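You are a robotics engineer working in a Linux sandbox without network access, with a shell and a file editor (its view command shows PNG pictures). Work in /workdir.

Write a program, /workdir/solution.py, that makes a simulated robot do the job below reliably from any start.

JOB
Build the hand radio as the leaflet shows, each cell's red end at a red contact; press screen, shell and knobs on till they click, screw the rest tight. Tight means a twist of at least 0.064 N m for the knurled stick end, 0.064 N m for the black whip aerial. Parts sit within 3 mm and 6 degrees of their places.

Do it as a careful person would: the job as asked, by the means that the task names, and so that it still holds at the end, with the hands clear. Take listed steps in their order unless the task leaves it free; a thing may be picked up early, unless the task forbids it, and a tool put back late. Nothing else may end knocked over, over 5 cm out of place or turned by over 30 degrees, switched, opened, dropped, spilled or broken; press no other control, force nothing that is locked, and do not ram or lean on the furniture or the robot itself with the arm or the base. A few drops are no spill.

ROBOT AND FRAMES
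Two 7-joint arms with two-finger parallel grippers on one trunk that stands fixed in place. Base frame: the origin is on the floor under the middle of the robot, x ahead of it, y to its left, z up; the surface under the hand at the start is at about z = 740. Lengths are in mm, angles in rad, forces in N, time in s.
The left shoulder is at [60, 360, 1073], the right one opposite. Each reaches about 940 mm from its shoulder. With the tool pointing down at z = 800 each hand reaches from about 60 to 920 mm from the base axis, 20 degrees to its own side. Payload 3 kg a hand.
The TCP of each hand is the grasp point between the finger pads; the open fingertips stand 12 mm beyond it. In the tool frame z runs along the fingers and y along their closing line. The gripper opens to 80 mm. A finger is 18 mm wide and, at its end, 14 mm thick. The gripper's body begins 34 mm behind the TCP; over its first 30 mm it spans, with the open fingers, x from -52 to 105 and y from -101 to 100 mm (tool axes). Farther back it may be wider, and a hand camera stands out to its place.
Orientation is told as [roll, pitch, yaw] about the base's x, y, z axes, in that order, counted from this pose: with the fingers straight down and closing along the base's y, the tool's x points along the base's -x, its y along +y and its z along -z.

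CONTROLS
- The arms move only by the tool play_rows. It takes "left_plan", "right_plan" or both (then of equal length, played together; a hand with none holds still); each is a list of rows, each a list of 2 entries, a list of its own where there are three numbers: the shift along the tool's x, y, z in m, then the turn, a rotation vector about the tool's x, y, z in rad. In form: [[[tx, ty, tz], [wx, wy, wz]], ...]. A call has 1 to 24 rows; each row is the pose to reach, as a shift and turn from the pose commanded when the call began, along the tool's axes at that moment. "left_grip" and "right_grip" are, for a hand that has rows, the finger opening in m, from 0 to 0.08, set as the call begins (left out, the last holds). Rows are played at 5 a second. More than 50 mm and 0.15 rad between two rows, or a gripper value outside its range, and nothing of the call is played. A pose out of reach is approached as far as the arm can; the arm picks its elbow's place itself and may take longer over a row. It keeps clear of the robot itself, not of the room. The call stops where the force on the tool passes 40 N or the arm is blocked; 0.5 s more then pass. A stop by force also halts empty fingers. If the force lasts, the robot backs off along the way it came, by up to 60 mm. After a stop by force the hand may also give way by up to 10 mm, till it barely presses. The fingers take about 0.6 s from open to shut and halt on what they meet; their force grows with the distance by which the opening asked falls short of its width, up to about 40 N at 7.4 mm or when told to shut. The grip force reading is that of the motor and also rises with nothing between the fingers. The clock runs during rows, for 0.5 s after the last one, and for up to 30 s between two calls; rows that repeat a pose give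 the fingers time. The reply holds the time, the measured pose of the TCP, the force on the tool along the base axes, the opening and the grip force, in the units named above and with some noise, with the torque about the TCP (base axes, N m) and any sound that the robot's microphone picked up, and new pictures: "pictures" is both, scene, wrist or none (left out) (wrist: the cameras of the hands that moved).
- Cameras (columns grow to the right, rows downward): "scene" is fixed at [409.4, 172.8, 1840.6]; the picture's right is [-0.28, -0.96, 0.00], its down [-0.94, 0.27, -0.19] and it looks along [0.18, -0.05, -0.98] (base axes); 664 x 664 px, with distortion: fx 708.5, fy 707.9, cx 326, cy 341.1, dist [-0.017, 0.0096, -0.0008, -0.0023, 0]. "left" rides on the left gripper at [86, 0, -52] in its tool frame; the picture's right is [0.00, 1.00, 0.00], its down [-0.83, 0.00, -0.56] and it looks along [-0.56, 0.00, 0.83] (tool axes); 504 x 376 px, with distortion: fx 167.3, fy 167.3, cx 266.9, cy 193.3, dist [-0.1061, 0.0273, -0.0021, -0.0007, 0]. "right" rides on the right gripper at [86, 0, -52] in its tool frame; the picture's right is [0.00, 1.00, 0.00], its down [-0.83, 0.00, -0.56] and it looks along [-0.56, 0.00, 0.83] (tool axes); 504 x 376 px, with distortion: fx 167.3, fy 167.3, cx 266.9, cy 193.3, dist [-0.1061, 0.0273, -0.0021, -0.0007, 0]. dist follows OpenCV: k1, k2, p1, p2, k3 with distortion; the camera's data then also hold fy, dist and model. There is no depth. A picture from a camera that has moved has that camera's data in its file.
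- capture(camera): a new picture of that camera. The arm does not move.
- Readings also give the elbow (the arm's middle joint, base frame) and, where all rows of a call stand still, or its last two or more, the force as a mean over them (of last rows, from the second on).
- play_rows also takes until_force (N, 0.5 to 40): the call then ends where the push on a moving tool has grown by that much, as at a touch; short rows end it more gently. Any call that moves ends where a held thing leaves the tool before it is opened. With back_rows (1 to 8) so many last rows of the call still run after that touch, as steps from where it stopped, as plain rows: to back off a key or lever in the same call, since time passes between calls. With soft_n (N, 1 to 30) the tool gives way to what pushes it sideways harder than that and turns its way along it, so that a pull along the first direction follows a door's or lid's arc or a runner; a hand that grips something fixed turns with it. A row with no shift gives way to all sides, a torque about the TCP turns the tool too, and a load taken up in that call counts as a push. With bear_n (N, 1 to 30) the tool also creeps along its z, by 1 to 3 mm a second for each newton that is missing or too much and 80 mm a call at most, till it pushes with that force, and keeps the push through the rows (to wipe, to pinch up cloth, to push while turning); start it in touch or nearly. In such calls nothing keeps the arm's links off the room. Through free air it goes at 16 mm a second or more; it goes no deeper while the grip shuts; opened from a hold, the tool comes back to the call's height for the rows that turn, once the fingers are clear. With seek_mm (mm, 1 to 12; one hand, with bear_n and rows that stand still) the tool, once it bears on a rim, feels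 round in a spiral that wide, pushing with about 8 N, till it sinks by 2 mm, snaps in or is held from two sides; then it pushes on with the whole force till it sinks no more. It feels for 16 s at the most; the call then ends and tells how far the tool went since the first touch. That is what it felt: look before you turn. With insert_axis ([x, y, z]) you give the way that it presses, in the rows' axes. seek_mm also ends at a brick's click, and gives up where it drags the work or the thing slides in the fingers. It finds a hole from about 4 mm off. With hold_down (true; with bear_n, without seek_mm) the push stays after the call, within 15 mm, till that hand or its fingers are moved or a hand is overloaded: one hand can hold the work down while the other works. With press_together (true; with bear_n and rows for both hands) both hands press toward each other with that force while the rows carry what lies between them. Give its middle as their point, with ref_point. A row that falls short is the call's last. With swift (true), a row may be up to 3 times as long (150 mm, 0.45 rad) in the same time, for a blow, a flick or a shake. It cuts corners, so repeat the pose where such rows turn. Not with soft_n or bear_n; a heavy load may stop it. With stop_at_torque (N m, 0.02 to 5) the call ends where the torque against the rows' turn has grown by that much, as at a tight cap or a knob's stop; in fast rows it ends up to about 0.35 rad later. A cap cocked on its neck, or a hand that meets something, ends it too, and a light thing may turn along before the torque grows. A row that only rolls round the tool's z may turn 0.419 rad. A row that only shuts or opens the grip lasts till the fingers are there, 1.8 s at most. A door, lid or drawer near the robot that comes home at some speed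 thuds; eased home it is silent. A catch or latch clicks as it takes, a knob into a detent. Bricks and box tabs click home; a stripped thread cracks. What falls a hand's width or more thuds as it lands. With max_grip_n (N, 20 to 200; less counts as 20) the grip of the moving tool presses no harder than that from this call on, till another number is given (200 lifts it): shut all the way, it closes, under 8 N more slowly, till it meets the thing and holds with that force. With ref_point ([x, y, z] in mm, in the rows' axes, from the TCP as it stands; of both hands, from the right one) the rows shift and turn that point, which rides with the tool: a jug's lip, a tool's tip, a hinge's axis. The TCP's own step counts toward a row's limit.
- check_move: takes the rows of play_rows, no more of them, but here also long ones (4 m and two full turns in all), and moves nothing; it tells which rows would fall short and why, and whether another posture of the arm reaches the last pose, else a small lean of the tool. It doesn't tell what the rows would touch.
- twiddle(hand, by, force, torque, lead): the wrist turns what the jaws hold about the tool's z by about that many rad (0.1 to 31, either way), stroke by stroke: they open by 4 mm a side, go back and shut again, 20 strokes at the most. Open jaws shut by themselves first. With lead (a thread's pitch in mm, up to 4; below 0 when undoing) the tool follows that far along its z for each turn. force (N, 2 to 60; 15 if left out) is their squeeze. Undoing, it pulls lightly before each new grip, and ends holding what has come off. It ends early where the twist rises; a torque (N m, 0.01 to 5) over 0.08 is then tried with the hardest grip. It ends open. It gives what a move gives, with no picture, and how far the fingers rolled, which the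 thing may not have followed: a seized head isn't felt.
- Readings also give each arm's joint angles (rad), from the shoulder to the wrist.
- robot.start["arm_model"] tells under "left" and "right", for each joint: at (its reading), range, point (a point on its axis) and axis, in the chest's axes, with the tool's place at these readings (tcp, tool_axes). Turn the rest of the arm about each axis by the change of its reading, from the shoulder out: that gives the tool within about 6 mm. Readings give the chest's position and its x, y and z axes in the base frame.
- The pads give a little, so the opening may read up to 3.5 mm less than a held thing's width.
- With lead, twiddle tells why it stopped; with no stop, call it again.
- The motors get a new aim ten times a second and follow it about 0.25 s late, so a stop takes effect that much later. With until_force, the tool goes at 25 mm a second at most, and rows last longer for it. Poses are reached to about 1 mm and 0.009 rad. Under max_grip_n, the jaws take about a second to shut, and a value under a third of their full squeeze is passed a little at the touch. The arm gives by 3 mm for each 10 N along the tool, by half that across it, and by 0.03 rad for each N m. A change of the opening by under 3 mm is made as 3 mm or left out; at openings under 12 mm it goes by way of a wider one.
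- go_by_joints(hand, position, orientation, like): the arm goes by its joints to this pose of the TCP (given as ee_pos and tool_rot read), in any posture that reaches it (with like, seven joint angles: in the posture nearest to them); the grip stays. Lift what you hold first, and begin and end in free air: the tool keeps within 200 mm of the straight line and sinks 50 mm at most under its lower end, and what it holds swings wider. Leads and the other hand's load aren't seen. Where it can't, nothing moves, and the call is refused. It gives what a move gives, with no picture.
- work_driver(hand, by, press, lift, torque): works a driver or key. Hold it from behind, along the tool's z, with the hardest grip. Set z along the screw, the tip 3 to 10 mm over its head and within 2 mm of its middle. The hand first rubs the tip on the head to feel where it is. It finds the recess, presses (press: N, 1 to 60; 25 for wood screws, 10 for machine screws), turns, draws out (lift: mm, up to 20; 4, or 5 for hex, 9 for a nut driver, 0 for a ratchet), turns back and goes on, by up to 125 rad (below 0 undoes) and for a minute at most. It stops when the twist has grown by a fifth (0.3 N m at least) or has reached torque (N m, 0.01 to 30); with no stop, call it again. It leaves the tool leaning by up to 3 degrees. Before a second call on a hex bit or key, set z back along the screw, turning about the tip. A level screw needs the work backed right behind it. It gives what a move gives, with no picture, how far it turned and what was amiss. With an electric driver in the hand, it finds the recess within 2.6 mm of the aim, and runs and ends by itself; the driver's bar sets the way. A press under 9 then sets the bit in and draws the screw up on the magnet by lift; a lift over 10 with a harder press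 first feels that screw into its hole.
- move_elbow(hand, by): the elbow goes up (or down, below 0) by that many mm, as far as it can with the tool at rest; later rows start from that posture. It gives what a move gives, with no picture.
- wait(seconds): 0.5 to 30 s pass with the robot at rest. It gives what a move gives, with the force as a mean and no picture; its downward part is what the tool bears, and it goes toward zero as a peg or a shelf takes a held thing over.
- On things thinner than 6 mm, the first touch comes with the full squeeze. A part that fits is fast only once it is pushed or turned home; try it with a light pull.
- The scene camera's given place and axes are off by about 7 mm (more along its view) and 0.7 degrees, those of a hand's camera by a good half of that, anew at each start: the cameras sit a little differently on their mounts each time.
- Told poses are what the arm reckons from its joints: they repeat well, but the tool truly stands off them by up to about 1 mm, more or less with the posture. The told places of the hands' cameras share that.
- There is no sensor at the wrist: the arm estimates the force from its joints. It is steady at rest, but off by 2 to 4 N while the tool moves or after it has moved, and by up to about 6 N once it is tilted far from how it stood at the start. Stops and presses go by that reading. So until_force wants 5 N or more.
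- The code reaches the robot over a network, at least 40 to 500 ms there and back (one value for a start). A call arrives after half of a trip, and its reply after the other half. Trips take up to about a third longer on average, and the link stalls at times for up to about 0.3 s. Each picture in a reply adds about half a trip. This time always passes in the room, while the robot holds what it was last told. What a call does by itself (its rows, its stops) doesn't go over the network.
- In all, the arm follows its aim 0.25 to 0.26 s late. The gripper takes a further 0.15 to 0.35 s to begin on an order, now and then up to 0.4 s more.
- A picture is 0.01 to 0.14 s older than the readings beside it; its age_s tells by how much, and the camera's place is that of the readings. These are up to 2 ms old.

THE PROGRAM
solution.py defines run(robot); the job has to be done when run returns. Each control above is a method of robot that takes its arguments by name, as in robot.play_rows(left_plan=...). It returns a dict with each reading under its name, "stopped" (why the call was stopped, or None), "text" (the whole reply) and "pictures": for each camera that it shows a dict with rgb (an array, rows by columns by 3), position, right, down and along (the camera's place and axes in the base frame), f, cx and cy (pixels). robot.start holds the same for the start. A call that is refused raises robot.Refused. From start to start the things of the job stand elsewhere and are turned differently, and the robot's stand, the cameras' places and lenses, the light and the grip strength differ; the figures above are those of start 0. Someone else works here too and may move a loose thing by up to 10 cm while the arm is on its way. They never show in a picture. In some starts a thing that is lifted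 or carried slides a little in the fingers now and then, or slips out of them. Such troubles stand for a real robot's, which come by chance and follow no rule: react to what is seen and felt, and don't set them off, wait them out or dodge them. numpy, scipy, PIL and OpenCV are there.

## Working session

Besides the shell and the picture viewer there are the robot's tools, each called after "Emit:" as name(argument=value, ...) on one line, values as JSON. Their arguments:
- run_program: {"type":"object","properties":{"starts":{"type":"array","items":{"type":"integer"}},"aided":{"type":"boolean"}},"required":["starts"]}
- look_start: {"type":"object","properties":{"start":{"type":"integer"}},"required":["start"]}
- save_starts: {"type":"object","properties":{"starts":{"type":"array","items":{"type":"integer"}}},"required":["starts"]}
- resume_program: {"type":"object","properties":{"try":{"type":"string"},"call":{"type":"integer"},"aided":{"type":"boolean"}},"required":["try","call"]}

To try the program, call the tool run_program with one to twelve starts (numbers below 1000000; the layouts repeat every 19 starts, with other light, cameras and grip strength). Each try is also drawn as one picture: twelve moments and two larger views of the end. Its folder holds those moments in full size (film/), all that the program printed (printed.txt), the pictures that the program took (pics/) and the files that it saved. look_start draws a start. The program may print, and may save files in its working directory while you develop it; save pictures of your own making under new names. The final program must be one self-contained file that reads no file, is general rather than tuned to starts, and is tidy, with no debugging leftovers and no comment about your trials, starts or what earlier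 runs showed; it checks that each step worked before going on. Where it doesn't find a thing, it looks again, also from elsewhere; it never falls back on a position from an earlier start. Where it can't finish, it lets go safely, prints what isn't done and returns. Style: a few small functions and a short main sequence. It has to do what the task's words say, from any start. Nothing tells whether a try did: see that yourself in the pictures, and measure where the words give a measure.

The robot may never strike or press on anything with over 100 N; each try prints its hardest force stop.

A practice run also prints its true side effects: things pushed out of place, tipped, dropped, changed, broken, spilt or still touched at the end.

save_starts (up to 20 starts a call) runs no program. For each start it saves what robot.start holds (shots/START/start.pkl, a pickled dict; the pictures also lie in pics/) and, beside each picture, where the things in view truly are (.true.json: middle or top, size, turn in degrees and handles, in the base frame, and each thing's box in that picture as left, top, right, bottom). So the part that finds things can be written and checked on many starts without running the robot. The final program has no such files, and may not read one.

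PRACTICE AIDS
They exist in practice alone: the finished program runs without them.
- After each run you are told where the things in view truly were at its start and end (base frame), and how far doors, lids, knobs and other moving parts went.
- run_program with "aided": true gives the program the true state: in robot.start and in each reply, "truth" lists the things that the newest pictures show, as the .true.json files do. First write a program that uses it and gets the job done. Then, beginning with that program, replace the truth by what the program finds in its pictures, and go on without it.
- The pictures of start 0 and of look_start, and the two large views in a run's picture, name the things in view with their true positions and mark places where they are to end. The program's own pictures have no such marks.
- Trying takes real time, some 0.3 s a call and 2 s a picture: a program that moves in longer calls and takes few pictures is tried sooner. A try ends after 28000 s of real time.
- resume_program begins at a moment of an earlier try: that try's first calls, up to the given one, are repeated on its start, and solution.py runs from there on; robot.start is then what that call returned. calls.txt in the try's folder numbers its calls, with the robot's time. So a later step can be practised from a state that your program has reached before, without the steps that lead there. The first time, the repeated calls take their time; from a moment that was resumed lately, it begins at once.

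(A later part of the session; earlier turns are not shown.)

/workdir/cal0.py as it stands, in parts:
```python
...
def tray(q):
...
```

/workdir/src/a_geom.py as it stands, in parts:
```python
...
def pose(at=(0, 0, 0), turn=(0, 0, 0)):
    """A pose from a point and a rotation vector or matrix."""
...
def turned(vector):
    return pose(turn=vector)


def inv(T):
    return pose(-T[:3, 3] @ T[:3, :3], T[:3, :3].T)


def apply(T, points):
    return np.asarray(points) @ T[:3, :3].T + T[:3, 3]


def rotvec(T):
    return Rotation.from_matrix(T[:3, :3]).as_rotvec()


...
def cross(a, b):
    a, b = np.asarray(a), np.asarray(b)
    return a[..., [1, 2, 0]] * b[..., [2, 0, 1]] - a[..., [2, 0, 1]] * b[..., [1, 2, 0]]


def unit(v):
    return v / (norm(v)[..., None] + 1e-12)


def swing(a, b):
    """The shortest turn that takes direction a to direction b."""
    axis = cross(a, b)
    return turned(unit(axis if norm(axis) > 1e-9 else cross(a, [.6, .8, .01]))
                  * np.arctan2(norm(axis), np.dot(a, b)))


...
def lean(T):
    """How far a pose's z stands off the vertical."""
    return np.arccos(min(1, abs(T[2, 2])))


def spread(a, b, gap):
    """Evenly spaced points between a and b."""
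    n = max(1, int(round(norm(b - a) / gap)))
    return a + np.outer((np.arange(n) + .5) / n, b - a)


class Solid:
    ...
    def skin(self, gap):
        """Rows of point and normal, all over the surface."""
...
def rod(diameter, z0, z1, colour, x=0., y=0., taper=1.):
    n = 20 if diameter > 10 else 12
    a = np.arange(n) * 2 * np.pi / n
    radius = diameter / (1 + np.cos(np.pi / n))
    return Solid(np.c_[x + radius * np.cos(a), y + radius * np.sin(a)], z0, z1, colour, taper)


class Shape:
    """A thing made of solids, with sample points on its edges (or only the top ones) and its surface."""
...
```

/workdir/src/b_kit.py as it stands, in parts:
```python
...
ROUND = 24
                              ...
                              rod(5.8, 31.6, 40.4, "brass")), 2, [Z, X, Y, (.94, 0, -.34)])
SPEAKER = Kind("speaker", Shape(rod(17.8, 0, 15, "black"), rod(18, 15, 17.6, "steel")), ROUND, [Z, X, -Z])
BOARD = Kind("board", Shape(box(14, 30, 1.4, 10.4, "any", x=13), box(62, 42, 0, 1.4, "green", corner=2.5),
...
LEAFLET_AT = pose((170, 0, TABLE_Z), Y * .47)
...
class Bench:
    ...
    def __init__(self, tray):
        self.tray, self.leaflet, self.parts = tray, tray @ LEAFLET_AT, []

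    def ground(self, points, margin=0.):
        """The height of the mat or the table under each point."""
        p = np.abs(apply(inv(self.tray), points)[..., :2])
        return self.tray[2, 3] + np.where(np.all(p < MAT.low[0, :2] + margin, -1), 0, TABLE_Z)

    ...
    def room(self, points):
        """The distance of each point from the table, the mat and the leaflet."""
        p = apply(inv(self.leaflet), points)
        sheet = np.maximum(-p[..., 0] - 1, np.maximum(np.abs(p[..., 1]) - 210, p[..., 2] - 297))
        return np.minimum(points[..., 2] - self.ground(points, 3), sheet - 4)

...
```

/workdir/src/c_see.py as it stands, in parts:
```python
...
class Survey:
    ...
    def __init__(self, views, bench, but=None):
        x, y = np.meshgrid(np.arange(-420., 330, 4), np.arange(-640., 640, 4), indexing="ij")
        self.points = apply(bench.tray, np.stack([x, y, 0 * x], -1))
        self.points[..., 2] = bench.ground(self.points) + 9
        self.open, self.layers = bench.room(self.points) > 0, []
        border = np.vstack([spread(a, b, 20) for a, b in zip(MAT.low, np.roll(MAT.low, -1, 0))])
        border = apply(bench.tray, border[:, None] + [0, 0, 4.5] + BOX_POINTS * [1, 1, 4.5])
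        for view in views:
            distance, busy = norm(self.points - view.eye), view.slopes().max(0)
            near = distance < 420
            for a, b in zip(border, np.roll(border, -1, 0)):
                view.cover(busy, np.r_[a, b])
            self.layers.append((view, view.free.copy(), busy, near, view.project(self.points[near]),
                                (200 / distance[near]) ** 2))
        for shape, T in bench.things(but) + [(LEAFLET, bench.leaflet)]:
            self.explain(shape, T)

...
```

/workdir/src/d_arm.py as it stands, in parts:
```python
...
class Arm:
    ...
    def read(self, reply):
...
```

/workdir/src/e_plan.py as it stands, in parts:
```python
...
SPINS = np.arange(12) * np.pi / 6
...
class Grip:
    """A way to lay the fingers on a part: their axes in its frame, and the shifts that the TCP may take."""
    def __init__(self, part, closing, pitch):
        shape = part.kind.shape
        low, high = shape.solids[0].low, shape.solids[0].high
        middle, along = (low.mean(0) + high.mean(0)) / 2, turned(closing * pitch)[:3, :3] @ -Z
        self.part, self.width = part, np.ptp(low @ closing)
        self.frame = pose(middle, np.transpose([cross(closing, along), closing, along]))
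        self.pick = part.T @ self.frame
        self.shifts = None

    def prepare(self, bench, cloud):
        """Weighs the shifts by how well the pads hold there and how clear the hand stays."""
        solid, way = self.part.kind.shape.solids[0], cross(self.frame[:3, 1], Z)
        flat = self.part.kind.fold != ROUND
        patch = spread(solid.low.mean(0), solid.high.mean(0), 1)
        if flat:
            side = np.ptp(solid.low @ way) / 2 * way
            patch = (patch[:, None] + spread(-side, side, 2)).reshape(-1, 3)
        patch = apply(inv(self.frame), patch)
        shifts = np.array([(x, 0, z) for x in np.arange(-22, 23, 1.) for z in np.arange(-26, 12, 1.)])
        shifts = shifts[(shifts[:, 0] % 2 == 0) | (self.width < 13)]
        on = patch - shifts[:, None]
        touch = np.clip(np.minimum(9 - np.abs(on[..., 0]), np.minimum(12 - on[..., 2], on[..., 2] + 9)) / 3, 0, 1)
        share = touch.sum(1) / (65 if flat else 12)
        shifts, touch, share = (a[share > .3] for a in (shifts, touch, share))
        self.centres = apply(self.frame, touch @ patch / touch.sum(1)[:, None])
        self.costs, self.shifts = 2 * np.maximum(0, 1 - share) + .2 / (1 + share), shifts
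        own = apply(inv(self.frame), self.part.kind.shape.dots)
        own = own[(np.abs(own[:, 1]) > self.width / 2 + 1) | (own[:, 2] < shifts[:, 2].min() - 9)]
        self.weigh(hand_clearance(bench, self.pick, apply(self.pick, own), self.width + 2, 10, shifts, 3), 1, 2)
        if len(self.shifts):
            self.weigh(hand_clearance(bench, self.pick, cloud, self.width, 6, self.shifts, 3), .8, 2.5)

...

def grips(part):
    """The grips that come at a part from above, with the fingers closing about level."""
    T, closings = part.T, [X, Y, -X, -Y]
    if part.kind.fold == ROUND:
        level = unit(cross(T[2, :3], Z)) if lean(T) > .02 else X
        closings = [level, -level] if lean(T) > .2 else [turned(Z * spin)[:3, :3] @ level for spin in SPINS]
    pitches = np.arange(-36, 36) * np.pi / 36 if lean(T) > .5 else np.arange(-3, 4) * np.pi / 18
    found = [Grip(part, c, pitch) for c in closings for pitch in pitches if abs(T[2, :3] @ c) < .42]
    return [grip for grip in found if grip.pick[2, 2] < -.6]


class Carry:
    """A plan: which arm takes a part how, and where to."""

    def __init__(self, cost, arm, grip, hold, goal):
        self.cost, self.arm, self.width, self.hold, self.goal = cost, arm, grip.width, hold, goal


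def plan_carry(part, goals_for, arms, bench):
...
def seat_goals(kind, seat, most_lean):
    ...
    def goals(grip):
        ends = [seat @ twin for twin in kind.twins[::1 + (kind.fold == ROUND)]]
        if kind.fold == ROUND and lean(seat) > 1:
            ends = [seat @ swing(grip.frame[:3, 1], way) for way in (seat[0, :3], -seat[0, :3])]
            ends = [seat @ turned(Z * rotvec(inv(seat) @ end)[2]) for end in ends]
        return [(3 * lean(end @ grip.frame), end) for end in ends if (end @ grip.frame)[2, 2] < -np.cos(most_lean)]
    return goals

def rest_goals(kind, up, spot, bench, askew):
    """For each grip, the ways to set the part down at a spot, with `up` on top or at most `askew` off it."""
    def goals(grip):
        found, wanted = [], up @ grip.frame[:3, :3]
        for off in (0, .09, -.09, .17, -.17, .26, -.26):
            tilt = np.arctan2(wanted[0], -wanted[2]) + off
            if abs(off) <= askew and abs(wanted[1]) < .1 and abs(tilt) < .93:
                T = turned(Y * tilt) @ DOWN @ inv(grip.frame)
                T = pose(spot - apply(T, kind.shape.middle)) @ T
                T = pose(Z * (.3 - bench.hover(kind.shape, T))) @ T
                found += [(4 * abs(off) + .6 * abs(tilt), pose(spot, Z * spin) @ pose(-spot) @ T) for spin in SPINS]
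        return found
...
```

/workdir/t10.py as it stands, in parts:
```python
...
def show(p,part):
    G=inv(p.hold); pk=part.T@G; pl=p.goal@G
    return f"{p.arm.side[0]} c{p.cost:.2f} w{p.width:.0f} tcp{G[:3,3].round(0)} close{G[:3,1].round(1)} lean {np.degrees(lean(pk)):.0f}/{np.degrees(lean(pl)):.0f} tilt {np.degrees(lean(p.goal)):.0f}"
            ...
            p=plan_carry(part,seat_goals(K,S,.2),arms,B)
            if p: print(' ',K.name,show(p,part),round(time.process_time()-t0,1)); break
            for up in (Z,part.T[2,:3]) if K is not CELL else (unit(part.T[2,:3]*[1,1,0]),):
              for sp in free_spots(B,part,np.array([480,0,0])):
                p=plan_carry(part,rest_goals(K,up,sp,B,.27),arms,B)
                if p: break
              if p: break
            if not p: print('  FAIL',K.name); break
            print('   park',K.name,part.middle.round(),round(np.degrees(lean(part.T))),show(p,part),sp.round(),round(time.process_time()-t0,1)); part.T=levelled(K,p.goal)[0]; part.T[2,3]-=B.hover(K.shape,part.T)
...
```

```bash
cd /workdir && python3 - <<'E'
s=open('/workdir/src/e_plan.py').read()
s=s.replace('''        self.part, self.width = part, np.ptp(low @ closing)
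        self.frame = pose(middle, np.transpose([cross(closing, along), closing, along]))
''','''        self.part, self.width = part, np.ptp(np.r_[low, high] @ closing)
        self.frame = pose(middle, np.transpose([cross(closing, along), closing, along]))
''')
s=s.replace('''        middle, along = (low.mean(0) + high.mean(0)) / 2, turned(closing * pitch)[:3, :3] @ -Z
''','''        middle = (low.mean(0) + high.mean(0)) / 2
        along = turned(closing * pitch)[:3, :3] @ unit(cross(closing, cross(closing, part.T[2, :3])))
''')
i=s.index('        solid, way = self.part'); j=s.index('        shifts = np.array([(x, 0, z)')
s=s[:i]+'''        solid, closing = self.part.kind.shape.solids[0], self.frame[:3, 1]
        flat = self.part.kind.fold != ROUND or abs(closing[2]) > .5
        patch = spread(solid.low.mean(0), solid.high.mean(0), 1)
        if flat:
            patch = np.array([p[:3] for p in solid.skin(1.4) if p[3:] @ closing > .99])
        patch = apply(inv(self.frame), patch)
'''+s[j:]
s=s.replace('''        self.costs, self.shifts = 2 * np.maximum(0, 1 - share) + .2 / (1 + share), shifts
''','''        off_middle = np.abs(touch @ patch[:, 0] / touch.sum(1) - shifts[:, 0])
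        self.costs, self.shifts = 2 * np.maximum(0, 1 - share) + .4 / (1 + share) + .02 * off_middle, shifts
''')
s=s.replace("self.width + 2, 10, shifts, 3), 1, 2)","self.width + 2, 10, shifts, 3), 1, 1.5)")
i=s.index('def grips(part)'); j=s.index('class Carry')
s=s[:i]+'''def grips(part):
    """The grips that come at a part from above, with the fingers closing about level."""
    T, closings = part.T, [X, Y, -X, -Y]
    if part.kind.fold == ROUND:
        level = unit(cross(T[2, :3], Z)) if lean(T) > .02 else X
        closings = [level, -level] if lean(T) > .2 else [turned(Z * spin)[:3, :3] @ level for spin in SPINS]
    pitches = np.arange(-10, 11) * np.pi / 36 if lean(T) > .5 else np.arange(-4, 5) * np.pi / 18
    found = [Grip(part, c, pitch) for c in closings + [Z, -Z] if abs(T[2, :3] @ c) < .42
             for pitch in pitches + upright_pitch(T, c, lean(T) < .5)]
    return [grip for grip in found if grip.pick[2, 2] < -.6 and grip.width < 70]


def upright_pitch(T, closing, wanted):
    """The pitch at which a grip runs along the axis of a part that leans."""
    return wanted * np.arcsin(cross(unit(cross(closing, cross(closing, T[2, :3]))), -Z * np.sign(T[2, 2])) @ closing)


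'''+s[j:]
s=s.replace('''        ends = [seat @ twin for twin in kind.twins[::1 + (kind.fold == ROUND)]]
        if kind.fold == ROUND and lean(seat) > 1:
            ends = [seat @ swing(grip.frame[:3, 1], way) for way in (seat[0, :3], -seat[0, :3])]
            ends = [seat @ turned(Z * rotvec(inv(seat) @ end)[2]) for end in ends]
        return [(3 * lean(end @ grip.frame), end) for end in ends if (end @ grip.frame)[2, 2] < -np.cos(most_lean)]
''','''        ends = [seat @ twin for twin in kind.twins[::1 + (kind.fold == ROUND)]]
        if lean(seat) > 1:
            roll = np.arctan2(*-seat[2, 1::-1]) - np.arctan2(*grip.frame[1::-1, 2])
            ends = [seat @ turned(Z * roll)] * int(abs(grip.frame[2, 1]) < .5)
        return [(3 * lean(end @ grip.frame), end) for end in ends if (end @ grip.frame)[2, 2] < -np.cos(most_lean)]
''')
s=s.replace('''        for off in (0, .09, -.09, .17, -.17, .26, -.26):
''','''        for off, drop in itertools.product((0, .09, -.09, .17, -.17, .26, -.26), (.3, 3) if askew else (.3,)):
''').replace("pose(Z * (.3 - bench.hover","pose(Z * (drop - bench.hover").replace("(4 * abs(off) + .6 * abs(tilt), pose(spot, Z * spin) @ pose(-spot) @ T) for spin in SPINS]","(4 * abs(off) + .1 * drop + .6 * abs(tilt), pose(spot, Z * spin) @ pose(-spot) @ T)\n                          for spin in SPINS]")
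open('/workdir/src/e_plan.py','w').write(s)
s=open('/workdir/src/b_kit.py').read()
s=s.replace('Shape(rod(17.8, 0, 15, "black"), rod(18, 15, 17.6, "steel"))','Shape(rod(17.8, 0, 17.5, "black"), rod(18, 15, 17.6, "steel"))')
s=s.replace('''        return self.tray[2, 3] + np.where''','''        return self.tray[2, 3] + np.where''')
s=s.replace("self.tray, self.leaflet, self.parts = tray, tray @ LEAFLET_AT, []","self.tray, self.leaflet, self.parts, self.unknown = tray, tray @ LEAFLET_AT, [], 0")
s=s.replace("self.ground(points, 3), sheet - 4)","self.ground(points, 1.5) - self.unknown, sheet - 4)")
s=s.replace('''from the table, the mat and the leaflet."""''','''from the leaflet, and from the ground and what may yet stand on it."""''')
open('/workdir/src/b_kit.py','w').write(s)
s=open('/workdir/src/c_see.py').read()
s=s.replace("bench.room(self.points) > 0, []","bench.room(self.points) > -bench.unknown, []")
open('/workdir/src/c_see.py','w').write(s)
s=open('/workdir/t10.py').read()
s=s.replace("rest_goals(K,up,sp,B,.27)","rest_goals(K,up,sp,B,.27*(up is Z and lean(part.T)>.6))").replace("print(' ',K.name,show(p,part),round(time.process_time()-t0,1)); break","(p.cost>1.3 or k) and print(' ',K.name,show(p,part),round(time.process_time()-t0,1)); break").replace("print('  FAIL',K.name)","print('  FAIL',K.name,apply(inv(tray),part.middle),part.T[:3,2])")
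open('/workdir/t10.py','w').write(s)
E
export OMP_NUM_THREADS=1; time (python3 t10.py 0 1 2 4 6 7 > v/o0 2>&1 & python3 t10.py 10 13 14 15 16 > v/o1 2>&1; wait; cat v/o0 v/o1 | cut -c1-150)
```

```text
start 0
   park cell [536. 379. 749.] 90 l c2.65 w18 tcp[ 8.  1. 54.] close[-0.1  1.   0. ] lean 30/30 tilt 90 [413.  51. 740.] 1.0
  cell l c1.13 w18 tcp[ 9.  1. 27.] close[ 0.1 -1.   0. ] lean 5/5 tilt 90 0.2
  FAIL sender [166.61 271.27   0.47] [ 0.64  0.69 -0.34]
  board l c2.48 w30 tcp[13.  0. 17.] close[ 0. -1.  0.] lean 0/0 tilt 0 0.2
  red gimbal l c1.76 w44 tcp[16.  0. 27.] close[ 0. -1.  0.] lean 0/0 tilt 0 1.3
   park blue gimbal [899. 416. 764.] 0 l c1.73 w44 tcp[-1.  0. 18.] close[ 0. -1.  0.] lean 30/30 tilt 0 [425.  51. 740.] 0.5
  blue gimbal l c1.77 w44 tcp[16.  0. 27.] close[ 0. -1.  0.] lean 0/0 tilt 0 1.6
   park stick end [534.  30. 746.] 90 l c0.23 w12 tcp[ 9. -2.  9.] close[0.2 1.  0. ] lean 0/0 tilt 90 [485.   3. 740.] 2.8
   park stick end [485.   3. 746.] 90 l c3.61 w12 tcp[10. -2. 12.] close[0.2 1.  0. ] lean 25/50 tilt 15 [485.   3. 740.] 1.3
  stick end l c0.21 w12 tcp[-0.  0. 15.] close[0.5 0.9 0. ] lean 0/0 tilt 0 0.4
   park stick end [ 545. -131.  746.] 90 l c1.84 w17 tcp[10.  1.  9.] close[ 0.  0. -1.] lean 0/0 tilt 90 [485.   3. 740.] 1.4
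   park stick end [485.   3. 746.] 90 l c3.57 w12 tcp[10. -3. 15.] close[-0.3 -1.   0. ] lean 50/30 tilt 10 [485.   3. 740.] 0.8
  stick end l c0.21 w12 tcp[-0.  0. 15.] close[-0.9  0.5  0. ] lean 0/0 tilt 0 0.5
start 1
   park sender [854. 161. 765.] 21 l c1.28 w16 tcp[ 0.  1. 25.] close[-1.  0.  0.] lean 11/30 tilt 0 [484.  -4. 740.] 0.3
  sender r c0.55 w16 tcp[ 0.  0. 21.] close[1. 0. 0.] lean 0/0 tilt 0 0.3
  board r c2.48 w30 tcp[13.  0. 17.] close[0. 1. 0.] lean 0/0 tilt 0 0.3
   park red gimbal [859. 224. 769.] 12 l c1.62 w44 tcp[-0.  0. 17.] close[ 0. -1.  0.] lean 20/30 tilt 0 [484.  -4. 740.] 0.6
  red gimbal r c1.77 w44 tcp[16.  0. 27.] close[0. 1. 0.] lean 0/0 tilt 0 1.8
  blue gimbal l c3.26 w44 tcp[  0. -15.  28.] close[1. 0. 0.] lean 10/10 tilt 0 0.7
   park knob [ 541. -144.  750.] 90 l c2.27 w20 tcp[ 7.  0. 11.] close[-0.  1.  0.] lean 30/50 tilt 10 [484.  -4. 740.] 0.8
  knob r c0.53 w20 tcp[-0. -0. 14.] close[0.5 0.9 0. ] lean 0/0 tilt 0 0.4
   park stick end [ 538. -251.  746.] 90 r c3.56 w12 tcp[10.  0. 12.] close[-0.  1.  0.] lean 25/50 tilt 15 [484.  -4. 740.] 0.8
  stick end r c0.19 w12 tcp[-0.  0. 15.] close[-0. -1.  0.] lean 0/0 tilt 0 0.5
   park stick end [ 536. -352.  746.] 90 l c3.82 w12 tcp[ 9. -5. 15.] close[0.5 0.9 0. ] lean 30/50 tilt 10 [484.  -4. 740.] 0.7
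  stick end r c0.19 w12 tcp[-0.  0. 15.] close[-0.9  0.5  0. ] lean 0/0 tilt 0 0.3
start 2
  board l c2.48 w30 tcp[13.  0. 17.] close[ 0. -1.  0.] lean 0/0 tilt 0 0.3
   park screen [823. 333. 760.] 90 l c0.86 w28 tcp[ 0.  2. 20.] close[-1.  0.  0.] lean 0/0 tilt 90 [422.  -0. 740.] 0.9
   park screen [422.  -0. 760.] 90 l c2.41 w28 tcp[ 0. 11. 24.] close[1. 0. 0.] lean 45/40 tilt 5 [422.  -0. 740.] 2.1
  screen l c0.94 w28 tcp[ 0.  2. 25.] close[1. 0. 0.] lean 0/0 tilt 0 0.6
  red gimbal l c1.73 w44 tcp[16.  0. 27.] close[ 0. -1.  0.] lean 0/0 tilt 0 1.3
  blue gimbal l c1.74 w44 tcp[16.  0. 27.] close[ 0. -1.  0.] lean 0/0 tilt 0 1.5
   park stick end [481. -86. 746.] 90 l c0.22 w12 tcp[9. 1. 9.] close[-0.2  1.   0. ] lean 0/0 tilt 90 [482.  -0. 740.] 5.2
   park stick end [482.  -0. 746.] 90 l c4.29 w12 tcp[10.  2. 15.] close[ 0.2 -1.   0. ] lean 40/35 tilt 15 [482.  -0. 740.] 1.8
  stick end l c0.21 w12 tcp[-0.  0. 15.] close[-0.9  0.5  0. ] lean 0/0 tilt 0 0.5
   park stick end [ 495. -271.  746.] 90 l c3.74 w12 tcp[11. -0. 17.] close[-0. -1.  0.] lean 50/35 tilt 5 [482.  -0. 740.] 1.4
  stick end l c0.19 w12 tcp[-0.  0. 15.] close[-0.9 -0.5  0. ] lean 0/0 tilt 0 0.5
start 4
   park sender [898. 325. 759.] 0 l c3.37 w36 tcp[-2.  0. 30.] close[ 0. -1.  0.] lean 20/20 tilt 0 [483.  15. 739.] 0.4
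  sender l c0.51 w16 tcp[ 0.  0. 21.] close[-1.  0.  0.] lean 0/0 tilt 0 0.2
  board l c2.48 w30 tcp[13.  0. 17.] close[ 0. -1.  0.] lean 0/0 tilt 0 0.2
   park pot [526. 219. 750.] 90 r c2.09 w18 tcp[ 0.  8. 17.] close[-1.  0.  0.] lean 35/50 tilt 5 [483.  15. 739.] 0.7
  pot l c0.58 w18 tcp[ 0.  0. 22.] close[1. 0. 0.] lean 0/0 tilt 0 0.3
  red gimbal l c1.83 w44 tcp[  0. -16.  27.] close[1. 0. 0.] lean 0/0 tilt 0 0.9
  blue gimbal l c1.99 w44 tcp[16.  0. 27.] close[0. 1. 0.] lean 18/0 tilt 0 1.5
   park stick end [587. -86. 754.] 90 r c3.54 w12 tcp[11.  1. 14.] close[-0.1  1.   0. ] lean 30/50 tilt 10 [483.   3. 739.] 1.3
  stick end l c0.20 w12 tcp[-0.  0. 15.] close[1. 0. 0.] lean 0/0 tilt 0 0.5
   park stick end [ 582. -141.  754.] 90 r c3.92 w12 tcp[11.  1. 16.] close[ 0.1 -1.   0. ] lean 45/35 tilt 10 [483.   3. 739.] 1.4
  stick end l c0.20 w12 tcp[-0.  0. 15.] close[ 0.9 -0.5  0. ] lean 0/0 tilt 0 0.5
start 6
  speaker l c2.07 w18 tcp[ 2. -1. 21.] close[0.5 0.9 0. ] lean 10/10 tilt 0 0.5
  board l c2.48 w30 tcp[13.  0. 17.] close[0. 1. 0.] lean 0/0 tilt 0 0.3
  FAIL screen [163.49 260.25   2.55] [0.79 0.44 0.43]
  pot r c1.54 w22 tcp[-2.  0. 23.] close[0. 1. 0.] lean 10/10 tilt 0 0.2
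  red gimbal l c1.77 w44 tcp[  0. -16.  27.] close[1. 0. 0.] lean 0/0 tilt 0 1.4
   park blue gimbal [906. 297. 764.] 0 l c2.43 w44 tcp[ 0.  1. 18.] close[1. 0. 0.] lean 30/30 tilt 0 [484.  -2. 740.] 0.5
  blue gimbal r c1.77 w44 tcp[16.  0. 27.] close[ 0. -1.  0.] lean 0/0 tilt 0 1.8
   park stick end [ 566. -322.  755.] 90 l c3.34 w12 tcp[10.  0. 15.] close[-0.  1.  0.] lean 35/50 tilt 5 [484.  -2. 740.] 1.0
  stick end r c0.19 w12 tcp[-0.  0. 15.] close[ 0.9 -0.5  0. ] lean 0/0 tilt 0 0.5
   park stick end [ 546. -352.  746.] 90 r c3.35 w17 tcp[10. -3.  9.] close[ 0.  0. -1.] lean 40/40 tilt 90 [484.  -2. 740.] 2.1
   park stick end [484.  -2. 746.] 90 r c3.49 w12 tcp[10. -5. 14.] close[0.4 0.9 0. ] lean 30/50 tilt 10 [484.  -2. 740.] 1.6
  stick end r c0.20 w12 tcp[-0.  0. 15.] close[0.5 0.9 0. ] lean 0/0 tilt 0 0.5
start 7
  board l c2.48 w30 tcp[13.  0. 17.] close[0. 1. 0.] lean 0/0 tilt 0 0.3
  screen l c1.75 w40 tcp[ 1.  0. 23.] close[ 0. -1.  0.] lean 10/10 tilt 0 0.2
   park pot [479. 131. 751.] 90 l c2.22 w18 tcp[ 0.  7. 22.] close[1. 0. 0.] lean 50/30 tilt 10 [470.   2. 741.] 1.9
  pot l c0.62 w18 tcp[ 0.  0. 22.] close[1. 0. 0.] lean 0/0 tilt 0 0.3
  red gimbal l c1.74 w44 tcp[16.  0. 27.] close[0. 1. 0.] lean 0/0 tilt 0 1.6
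  blue gimbal l c1.73 w44 tcp[  0. -16.  27.] close[1. 0. 0.] lean 0/0 tilt 0 1.4
   park stick end [ 488. -208.  746.] 90 l c3.66 w12 tcp[10. -0. 12.] close[0. 1. 0.] lean 25/50 tilt 15 [482.   2. 741.] 1.9
  stick end l c0.19 w12 tcp[-0.  0. 15.] close[-0.9 -0.5  0. ] lean 0/0 tilt 0 0.5
   park stick end [ 491. -251.  746.] 90 l c3.97 w12 tcp[ 9. -5. 17.] close[0.5 0.8 0. ] lean 30/50 tilt 10 [482.   2. 741.] 0.8
  stick end l c0.20 w12 tcp[-0.  0. 15.] close[-0.5 -0.9  0. ] lean 0/0 tilt 0 0.5
start 10
  sender l c1.34 w16 tcp[ 0. -0. 22.] close[-1.  0.  0.] lean 12/10 tilt 0 0.1
  board l c2.48 w30 tcp[13.  0. 17.] close[ 0. -1.  0.] lean 0/0 tilt 0 0.3
  screen l c2.67 w28 tcp[ 0. 16. 28.] close[1. 0. 0.] lean 10/10 tilt 0 0.1
   park pot [484. 228. 749.] 90 r c2.34 w22 tcp[ 9.  0. 18.] close[ 0. -1.  0.] lean 50/30 tilt 10 [470.  83. 740.] 0.8
  pot l c0.62 w18 tcp[ 0.  0. 22.] close[1. 0. 0.] lean 0/0 tilt 0 0.2
  red gimbal l c1.96 w44 tcp[16.  0. 27.] close[0. 1. 0.] lean 16/0 tilt 0 1.3
  blue gimbal l c1.74 w44 tcp[16.  0. 27.] close[ 0. -1.  0.] lean 0/0 tilt 0 1.3
   park stick end [477. -22. 746.] 90 l c4.27 w12 tcp[10. -0. 15.] close[-0. -1.  0.] lean 40/35 tilt 15 [482.  -1. 740.] 1.2
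  stick end l c0.20 w12 tcp[-0.  0. 15.] close[-0. -1.  0.] lean 0/0 tilt 0 0.4
   park stick end [ 538. -129.  755.] 90 l c3.63 w12 tcp[10. -0. 13.] close[0. 1. 0.] lean 30/50 tilt 10 [482.  -1. 740.] 1.6
  stick end l c0.19 w12 tcp[-0.  0. 15.] close[0.9 0.5 0. ] lean 0/0 tilt 0 0.4
start 13
  cell l c3.34 w18 tcp[10. -2. 21.] close[-0.2 -1.   0. ] lean 10/5 tilt 90 0.2
  speaker l c1.61 w18 tcp[-0. -0. 21.] close[0. 1. 0.] lean 0/0 tilt 0 0.6
  board l c2.48 w30 tcp[13.  0. 17.] close[ 0. -1.  0.] lean 0/0 tilt 0 0.2
   park screen [860. 319. 751.] 64 l c1.44 w40 tcp[ 7.  0. 21.] close[0. 1. 0.] lean 15/15 tilt 64 [436.  26. 740.] 0.7
   park screen [436.  26. 751.] 64 r c1.72 w40 tcp[ 2.  0. 21.] close[0. 1. 0.] lean 15/49 tilt 0 [436.  26. 740.] 0.8
  screen r c0.94 w28 tcp[ 0. -2. 25.] close[1. 0. 0.] lean 0/0 tilt 0 0.6
  red gimbal l c1.77 w44 tcp[  0. -16.  27.] close[1. 0. 0.] lean 0/0 tilt 0 1.3
  blue gimbal l c1.94 w44 tcp[  0. -16.  27.] close[1. 0. 0.] lean 16/0 tilt 0 1.3
   park stick end [ 560. -134.  755.] 78 r c2.48 w12 tcp[ 8. -5. 16.] close[0.6 0.8 0. ] lean 30/48 tilt 0 [484.   2. 740.] 0.5
  stick end l c0.20 w12 tcp[-0.  0. 15.] close[0. 1. 0.] lean 0/0 tilt 0 0.5
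   park stick end [ 487. -135.  746.] 90 r c3.88 w12 tcp[ 9.  5. 12.] close[-0.5  0.9  0. ] lean 25/50 tilt 15 [484.   2. 740.] 1.0
  stick end r c0.20 w12 tcp[-0.  0. 15.] close[-0.9 -0.5  0. ] lean 0/0 tilt 0 0.5
start 14
   park sender [772. 424. 749.] 90 l c2.82 w36 tcp[ 9.  0. 20.] close[ 0. -1.  0.] lean 50/35 tilt 5 [ 435. -108.  741.] 0.8
  sender r c0.55 w16 tcp[ 0. -0. 21.] close[-1.  0.  0.] lean 0/0 tilt 0 0.3
  board l c2.48 w30 tcp[13.  0. 17.] close[ 0. -1.  0.] lean 0/0 tilt 0 0.3
  screen l c1.79 w28 tcp[ 0.  7. 26.] close[1. 0. 0.] lean 10/10 tilt 0 0.1
   park red gimbal [615. 392. 773.] 69 l c1.86 w44 tcp[-0.  0. 16.] close[ 0. -1.  0.] lean 40/29 tilt 0 [471.  -0. 741.] 1.4
  red gimbal r c1.77 w44 tcp[  0. -16.  27.] close[-1.  0.  0.] lean 0/0 tilt 0 1.7
  blue gimbal l c1.73 w44 tcp[  0. -16.  27.] close[-1.  0.  0.] lean 0/0 tilt 0 1.4
   park knob [ 594. -370.  756.] 0 r c0.88 w20 tcp[ 0.  0. -2.] close[-0.5  0.9  0. ] lean 0/0 tilt 0 [483.  -0. 741.] 0.5
   park knob [483.  -0. 748.] 0 r c0.59 w20 tcp[-0. -0.  0.] close[0.5 0.9 0. ] lean 0/0 tilt 0 [483.  -0. 741.] 0.6
   park knob [483.  -0. 748.] 0 r c0.59 w20 tcp[-0. -0.  0.] close[0.5 0.9 0. ] lean 0/0 tilt 0 [483.  -0. 741.] 0.6
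   park stick end [ 544. -128.  756.] 90 r c0.22 w12 tcp[9. 3. 9.] close[ 0.3 -1.   0. ] lean 0/0 tilt 90 [483.  -0. 741.] 1.7
   park stick end [483.  -0. 747.] 90 l c3.75 w12 tcp[10.  3. 14.] close[-0.3  1.   0. ] lean 30/50 tilt 10 [483.  -0. 741.] 2.0
  stick end r c0.21 w12 tcp[-0.  0. 15.] close[0.9 0.5 0. ] lean 0/0 tilt 0 0.5
   park stick end [ 493. -267.  747.] 90 l c1.60 w17 tcp[ 9. -2.  9.] close[ 0.  0. -1.] lean 0/0 tilt 90 [483.  -0. 741.] 1.4
   park stick end [483.  -0. 747.] 90 r c3.76 w12 tcp[11. -2. 14.] close[0.2 1.  0. ] lean 30/50 tilt 10 [483.  -0. 741.] 1.9
  stick end r c0.21 w12 tcp[-0.  0. 15.] close[0.5 0.9 0. ] lean 0/0 tilt 0 0.5
start 15
  board l c2.48 w30 tcp[13.  0. 17.] close[ 0. -1.  0.] lean 0/0 tilt 0 0.2
  FAIL screen [204.34 293.08   2.91] [-0. -0.  1.]
  red gimbal l c1.74 w44 tcp[16.  0. 27.] close[ 0. -1.  0.] lean 0/0 tilt 0 1.6
  blue gimbal l c1.73 w44 tcp[16.  0. 27.] close[ 0. -1.  0.] lean 0/0 tilt 0 1.6
  upper shell r c1.57 w12 tcp[16.  0. 38.] close[0. 1. 0.] lean 10/10 tilt 0 0.1
   park knob [ 591. -307.  750.] 90 r c2.77 w20 tcp[ 8.  0. 14.] close[-0.  1.  0.] lean 30/50 tilt 10 [484.   4. 740.] 0.8
  knob l c0.53 w20 tcp[-0. -0. 14.] close[1. 0. 0.] lean 0/0 tilt 0 0.4
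   park stick end [581.  44. 755.] 90 l c0.22 w12 tcp[ 9. -0.  9.] close[-0. -1.  0.] lean 0/0 tilt 90 [484.   4. 740.] 1.6
   park stick end [484.   4. 746.] 90 r c3.48 w12 tcp[11. -0. 14.] close[0. 1. 0.] lean 30/50 tilt 10 [484.   4. 740.] 1.4
  stick end l c0.19 w12 tcp[-0.  0. 15.] close[ 0.5 -0.9  0. ] lean 0/0 tilt 0 0.4
   park stick end [581. -73. 755.] 90 l c3.62 w12 tcp[10.  0. 16.] close[ 0. -1.  0.] lean 50/30 tilt 10 [484.   4. 740.] 0.8
  stick end l c0.19 w12 tcp[-0.  0. 15.] close[0.5 0.9 0. ] lean 0/0 tilt 0 0.5
start 16
   park cell [545. 387. 748.] 90 l c0.93 w18 tcp[ 8.  0. 50.] close[-0.  1.  0.] lean 0/0 tilt 90 [483.   1. 739.] 0.5
  cell r c1.87 w18 tcp[ 9.  0. 28.] close[ 0. -1.  0.] lean 0/0 tilt 90 0.3
   park speaker [832.  14. 757.] 0 l c1.03 w18 tcp[-1. -0. 18.] close[-0. -1.  0.] lean 30/30 tilt 0 [483.   1. 739.] 0.4
  speaker r c1.00 w18 tcp[-0. -0. 21.] close[-0.9  0.5  0. ] lean 0/0 tilt 0 1.5
  board l c2.48 w30 tcp[13.  0. 17.] close[0. 1. 0.] lean 0/0 tilt 0 0.3
   park pot [523. 294. 748.] 90 r c2.48 w22 tcp[ 8.  0. 20.] close[ 0. -1.  0.] lean 50/35 tilt 5 [483.   1. 739.] 1.1
  pot r c0.62 w18 tcp[ 0. -0. 22.] close[-1.  0.  0.] lean 0/0 tilt 0 0.4
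  red gimbal l c3.22 w44 tcp[-17.   0.  28.] close[0. 1. 0.] lean 10/10 tilt 0 0.3
  blue gimbal l c1.77 w44 tcp[  0. -16.  27.] close[1. 0. 0.] lean 0/0 tilt 0 1.2
   park stick end [ 521. -181.  745.] 90 l c3.57 w12 tcp[10. -2. 13.] close[0.2 1.  0. ] lean 30/50 tilt 10 [483.   1. 739.] 1.3
  stick end r c0.21 w12 tcp[-0.  0. 15.] close[-0.9  0.5  0. ] lean 0/0 tilt 0 0.5
   park stick end [ 542. -236.  745.] 90 l c3.63 w12 tcp[11. -0. 17.] close[-0. -1.  0.] lean 50/30 tilt 10 [483.   1. 739.] 0.9
  stick end r c0.19 w12 tcp[-0.  0. 15.] close[0.9 0.5 0. ] lean 0/0 tilt 0 0.5
real	2m4.508s
user	3m37.509s
sys	0m0.830s
```

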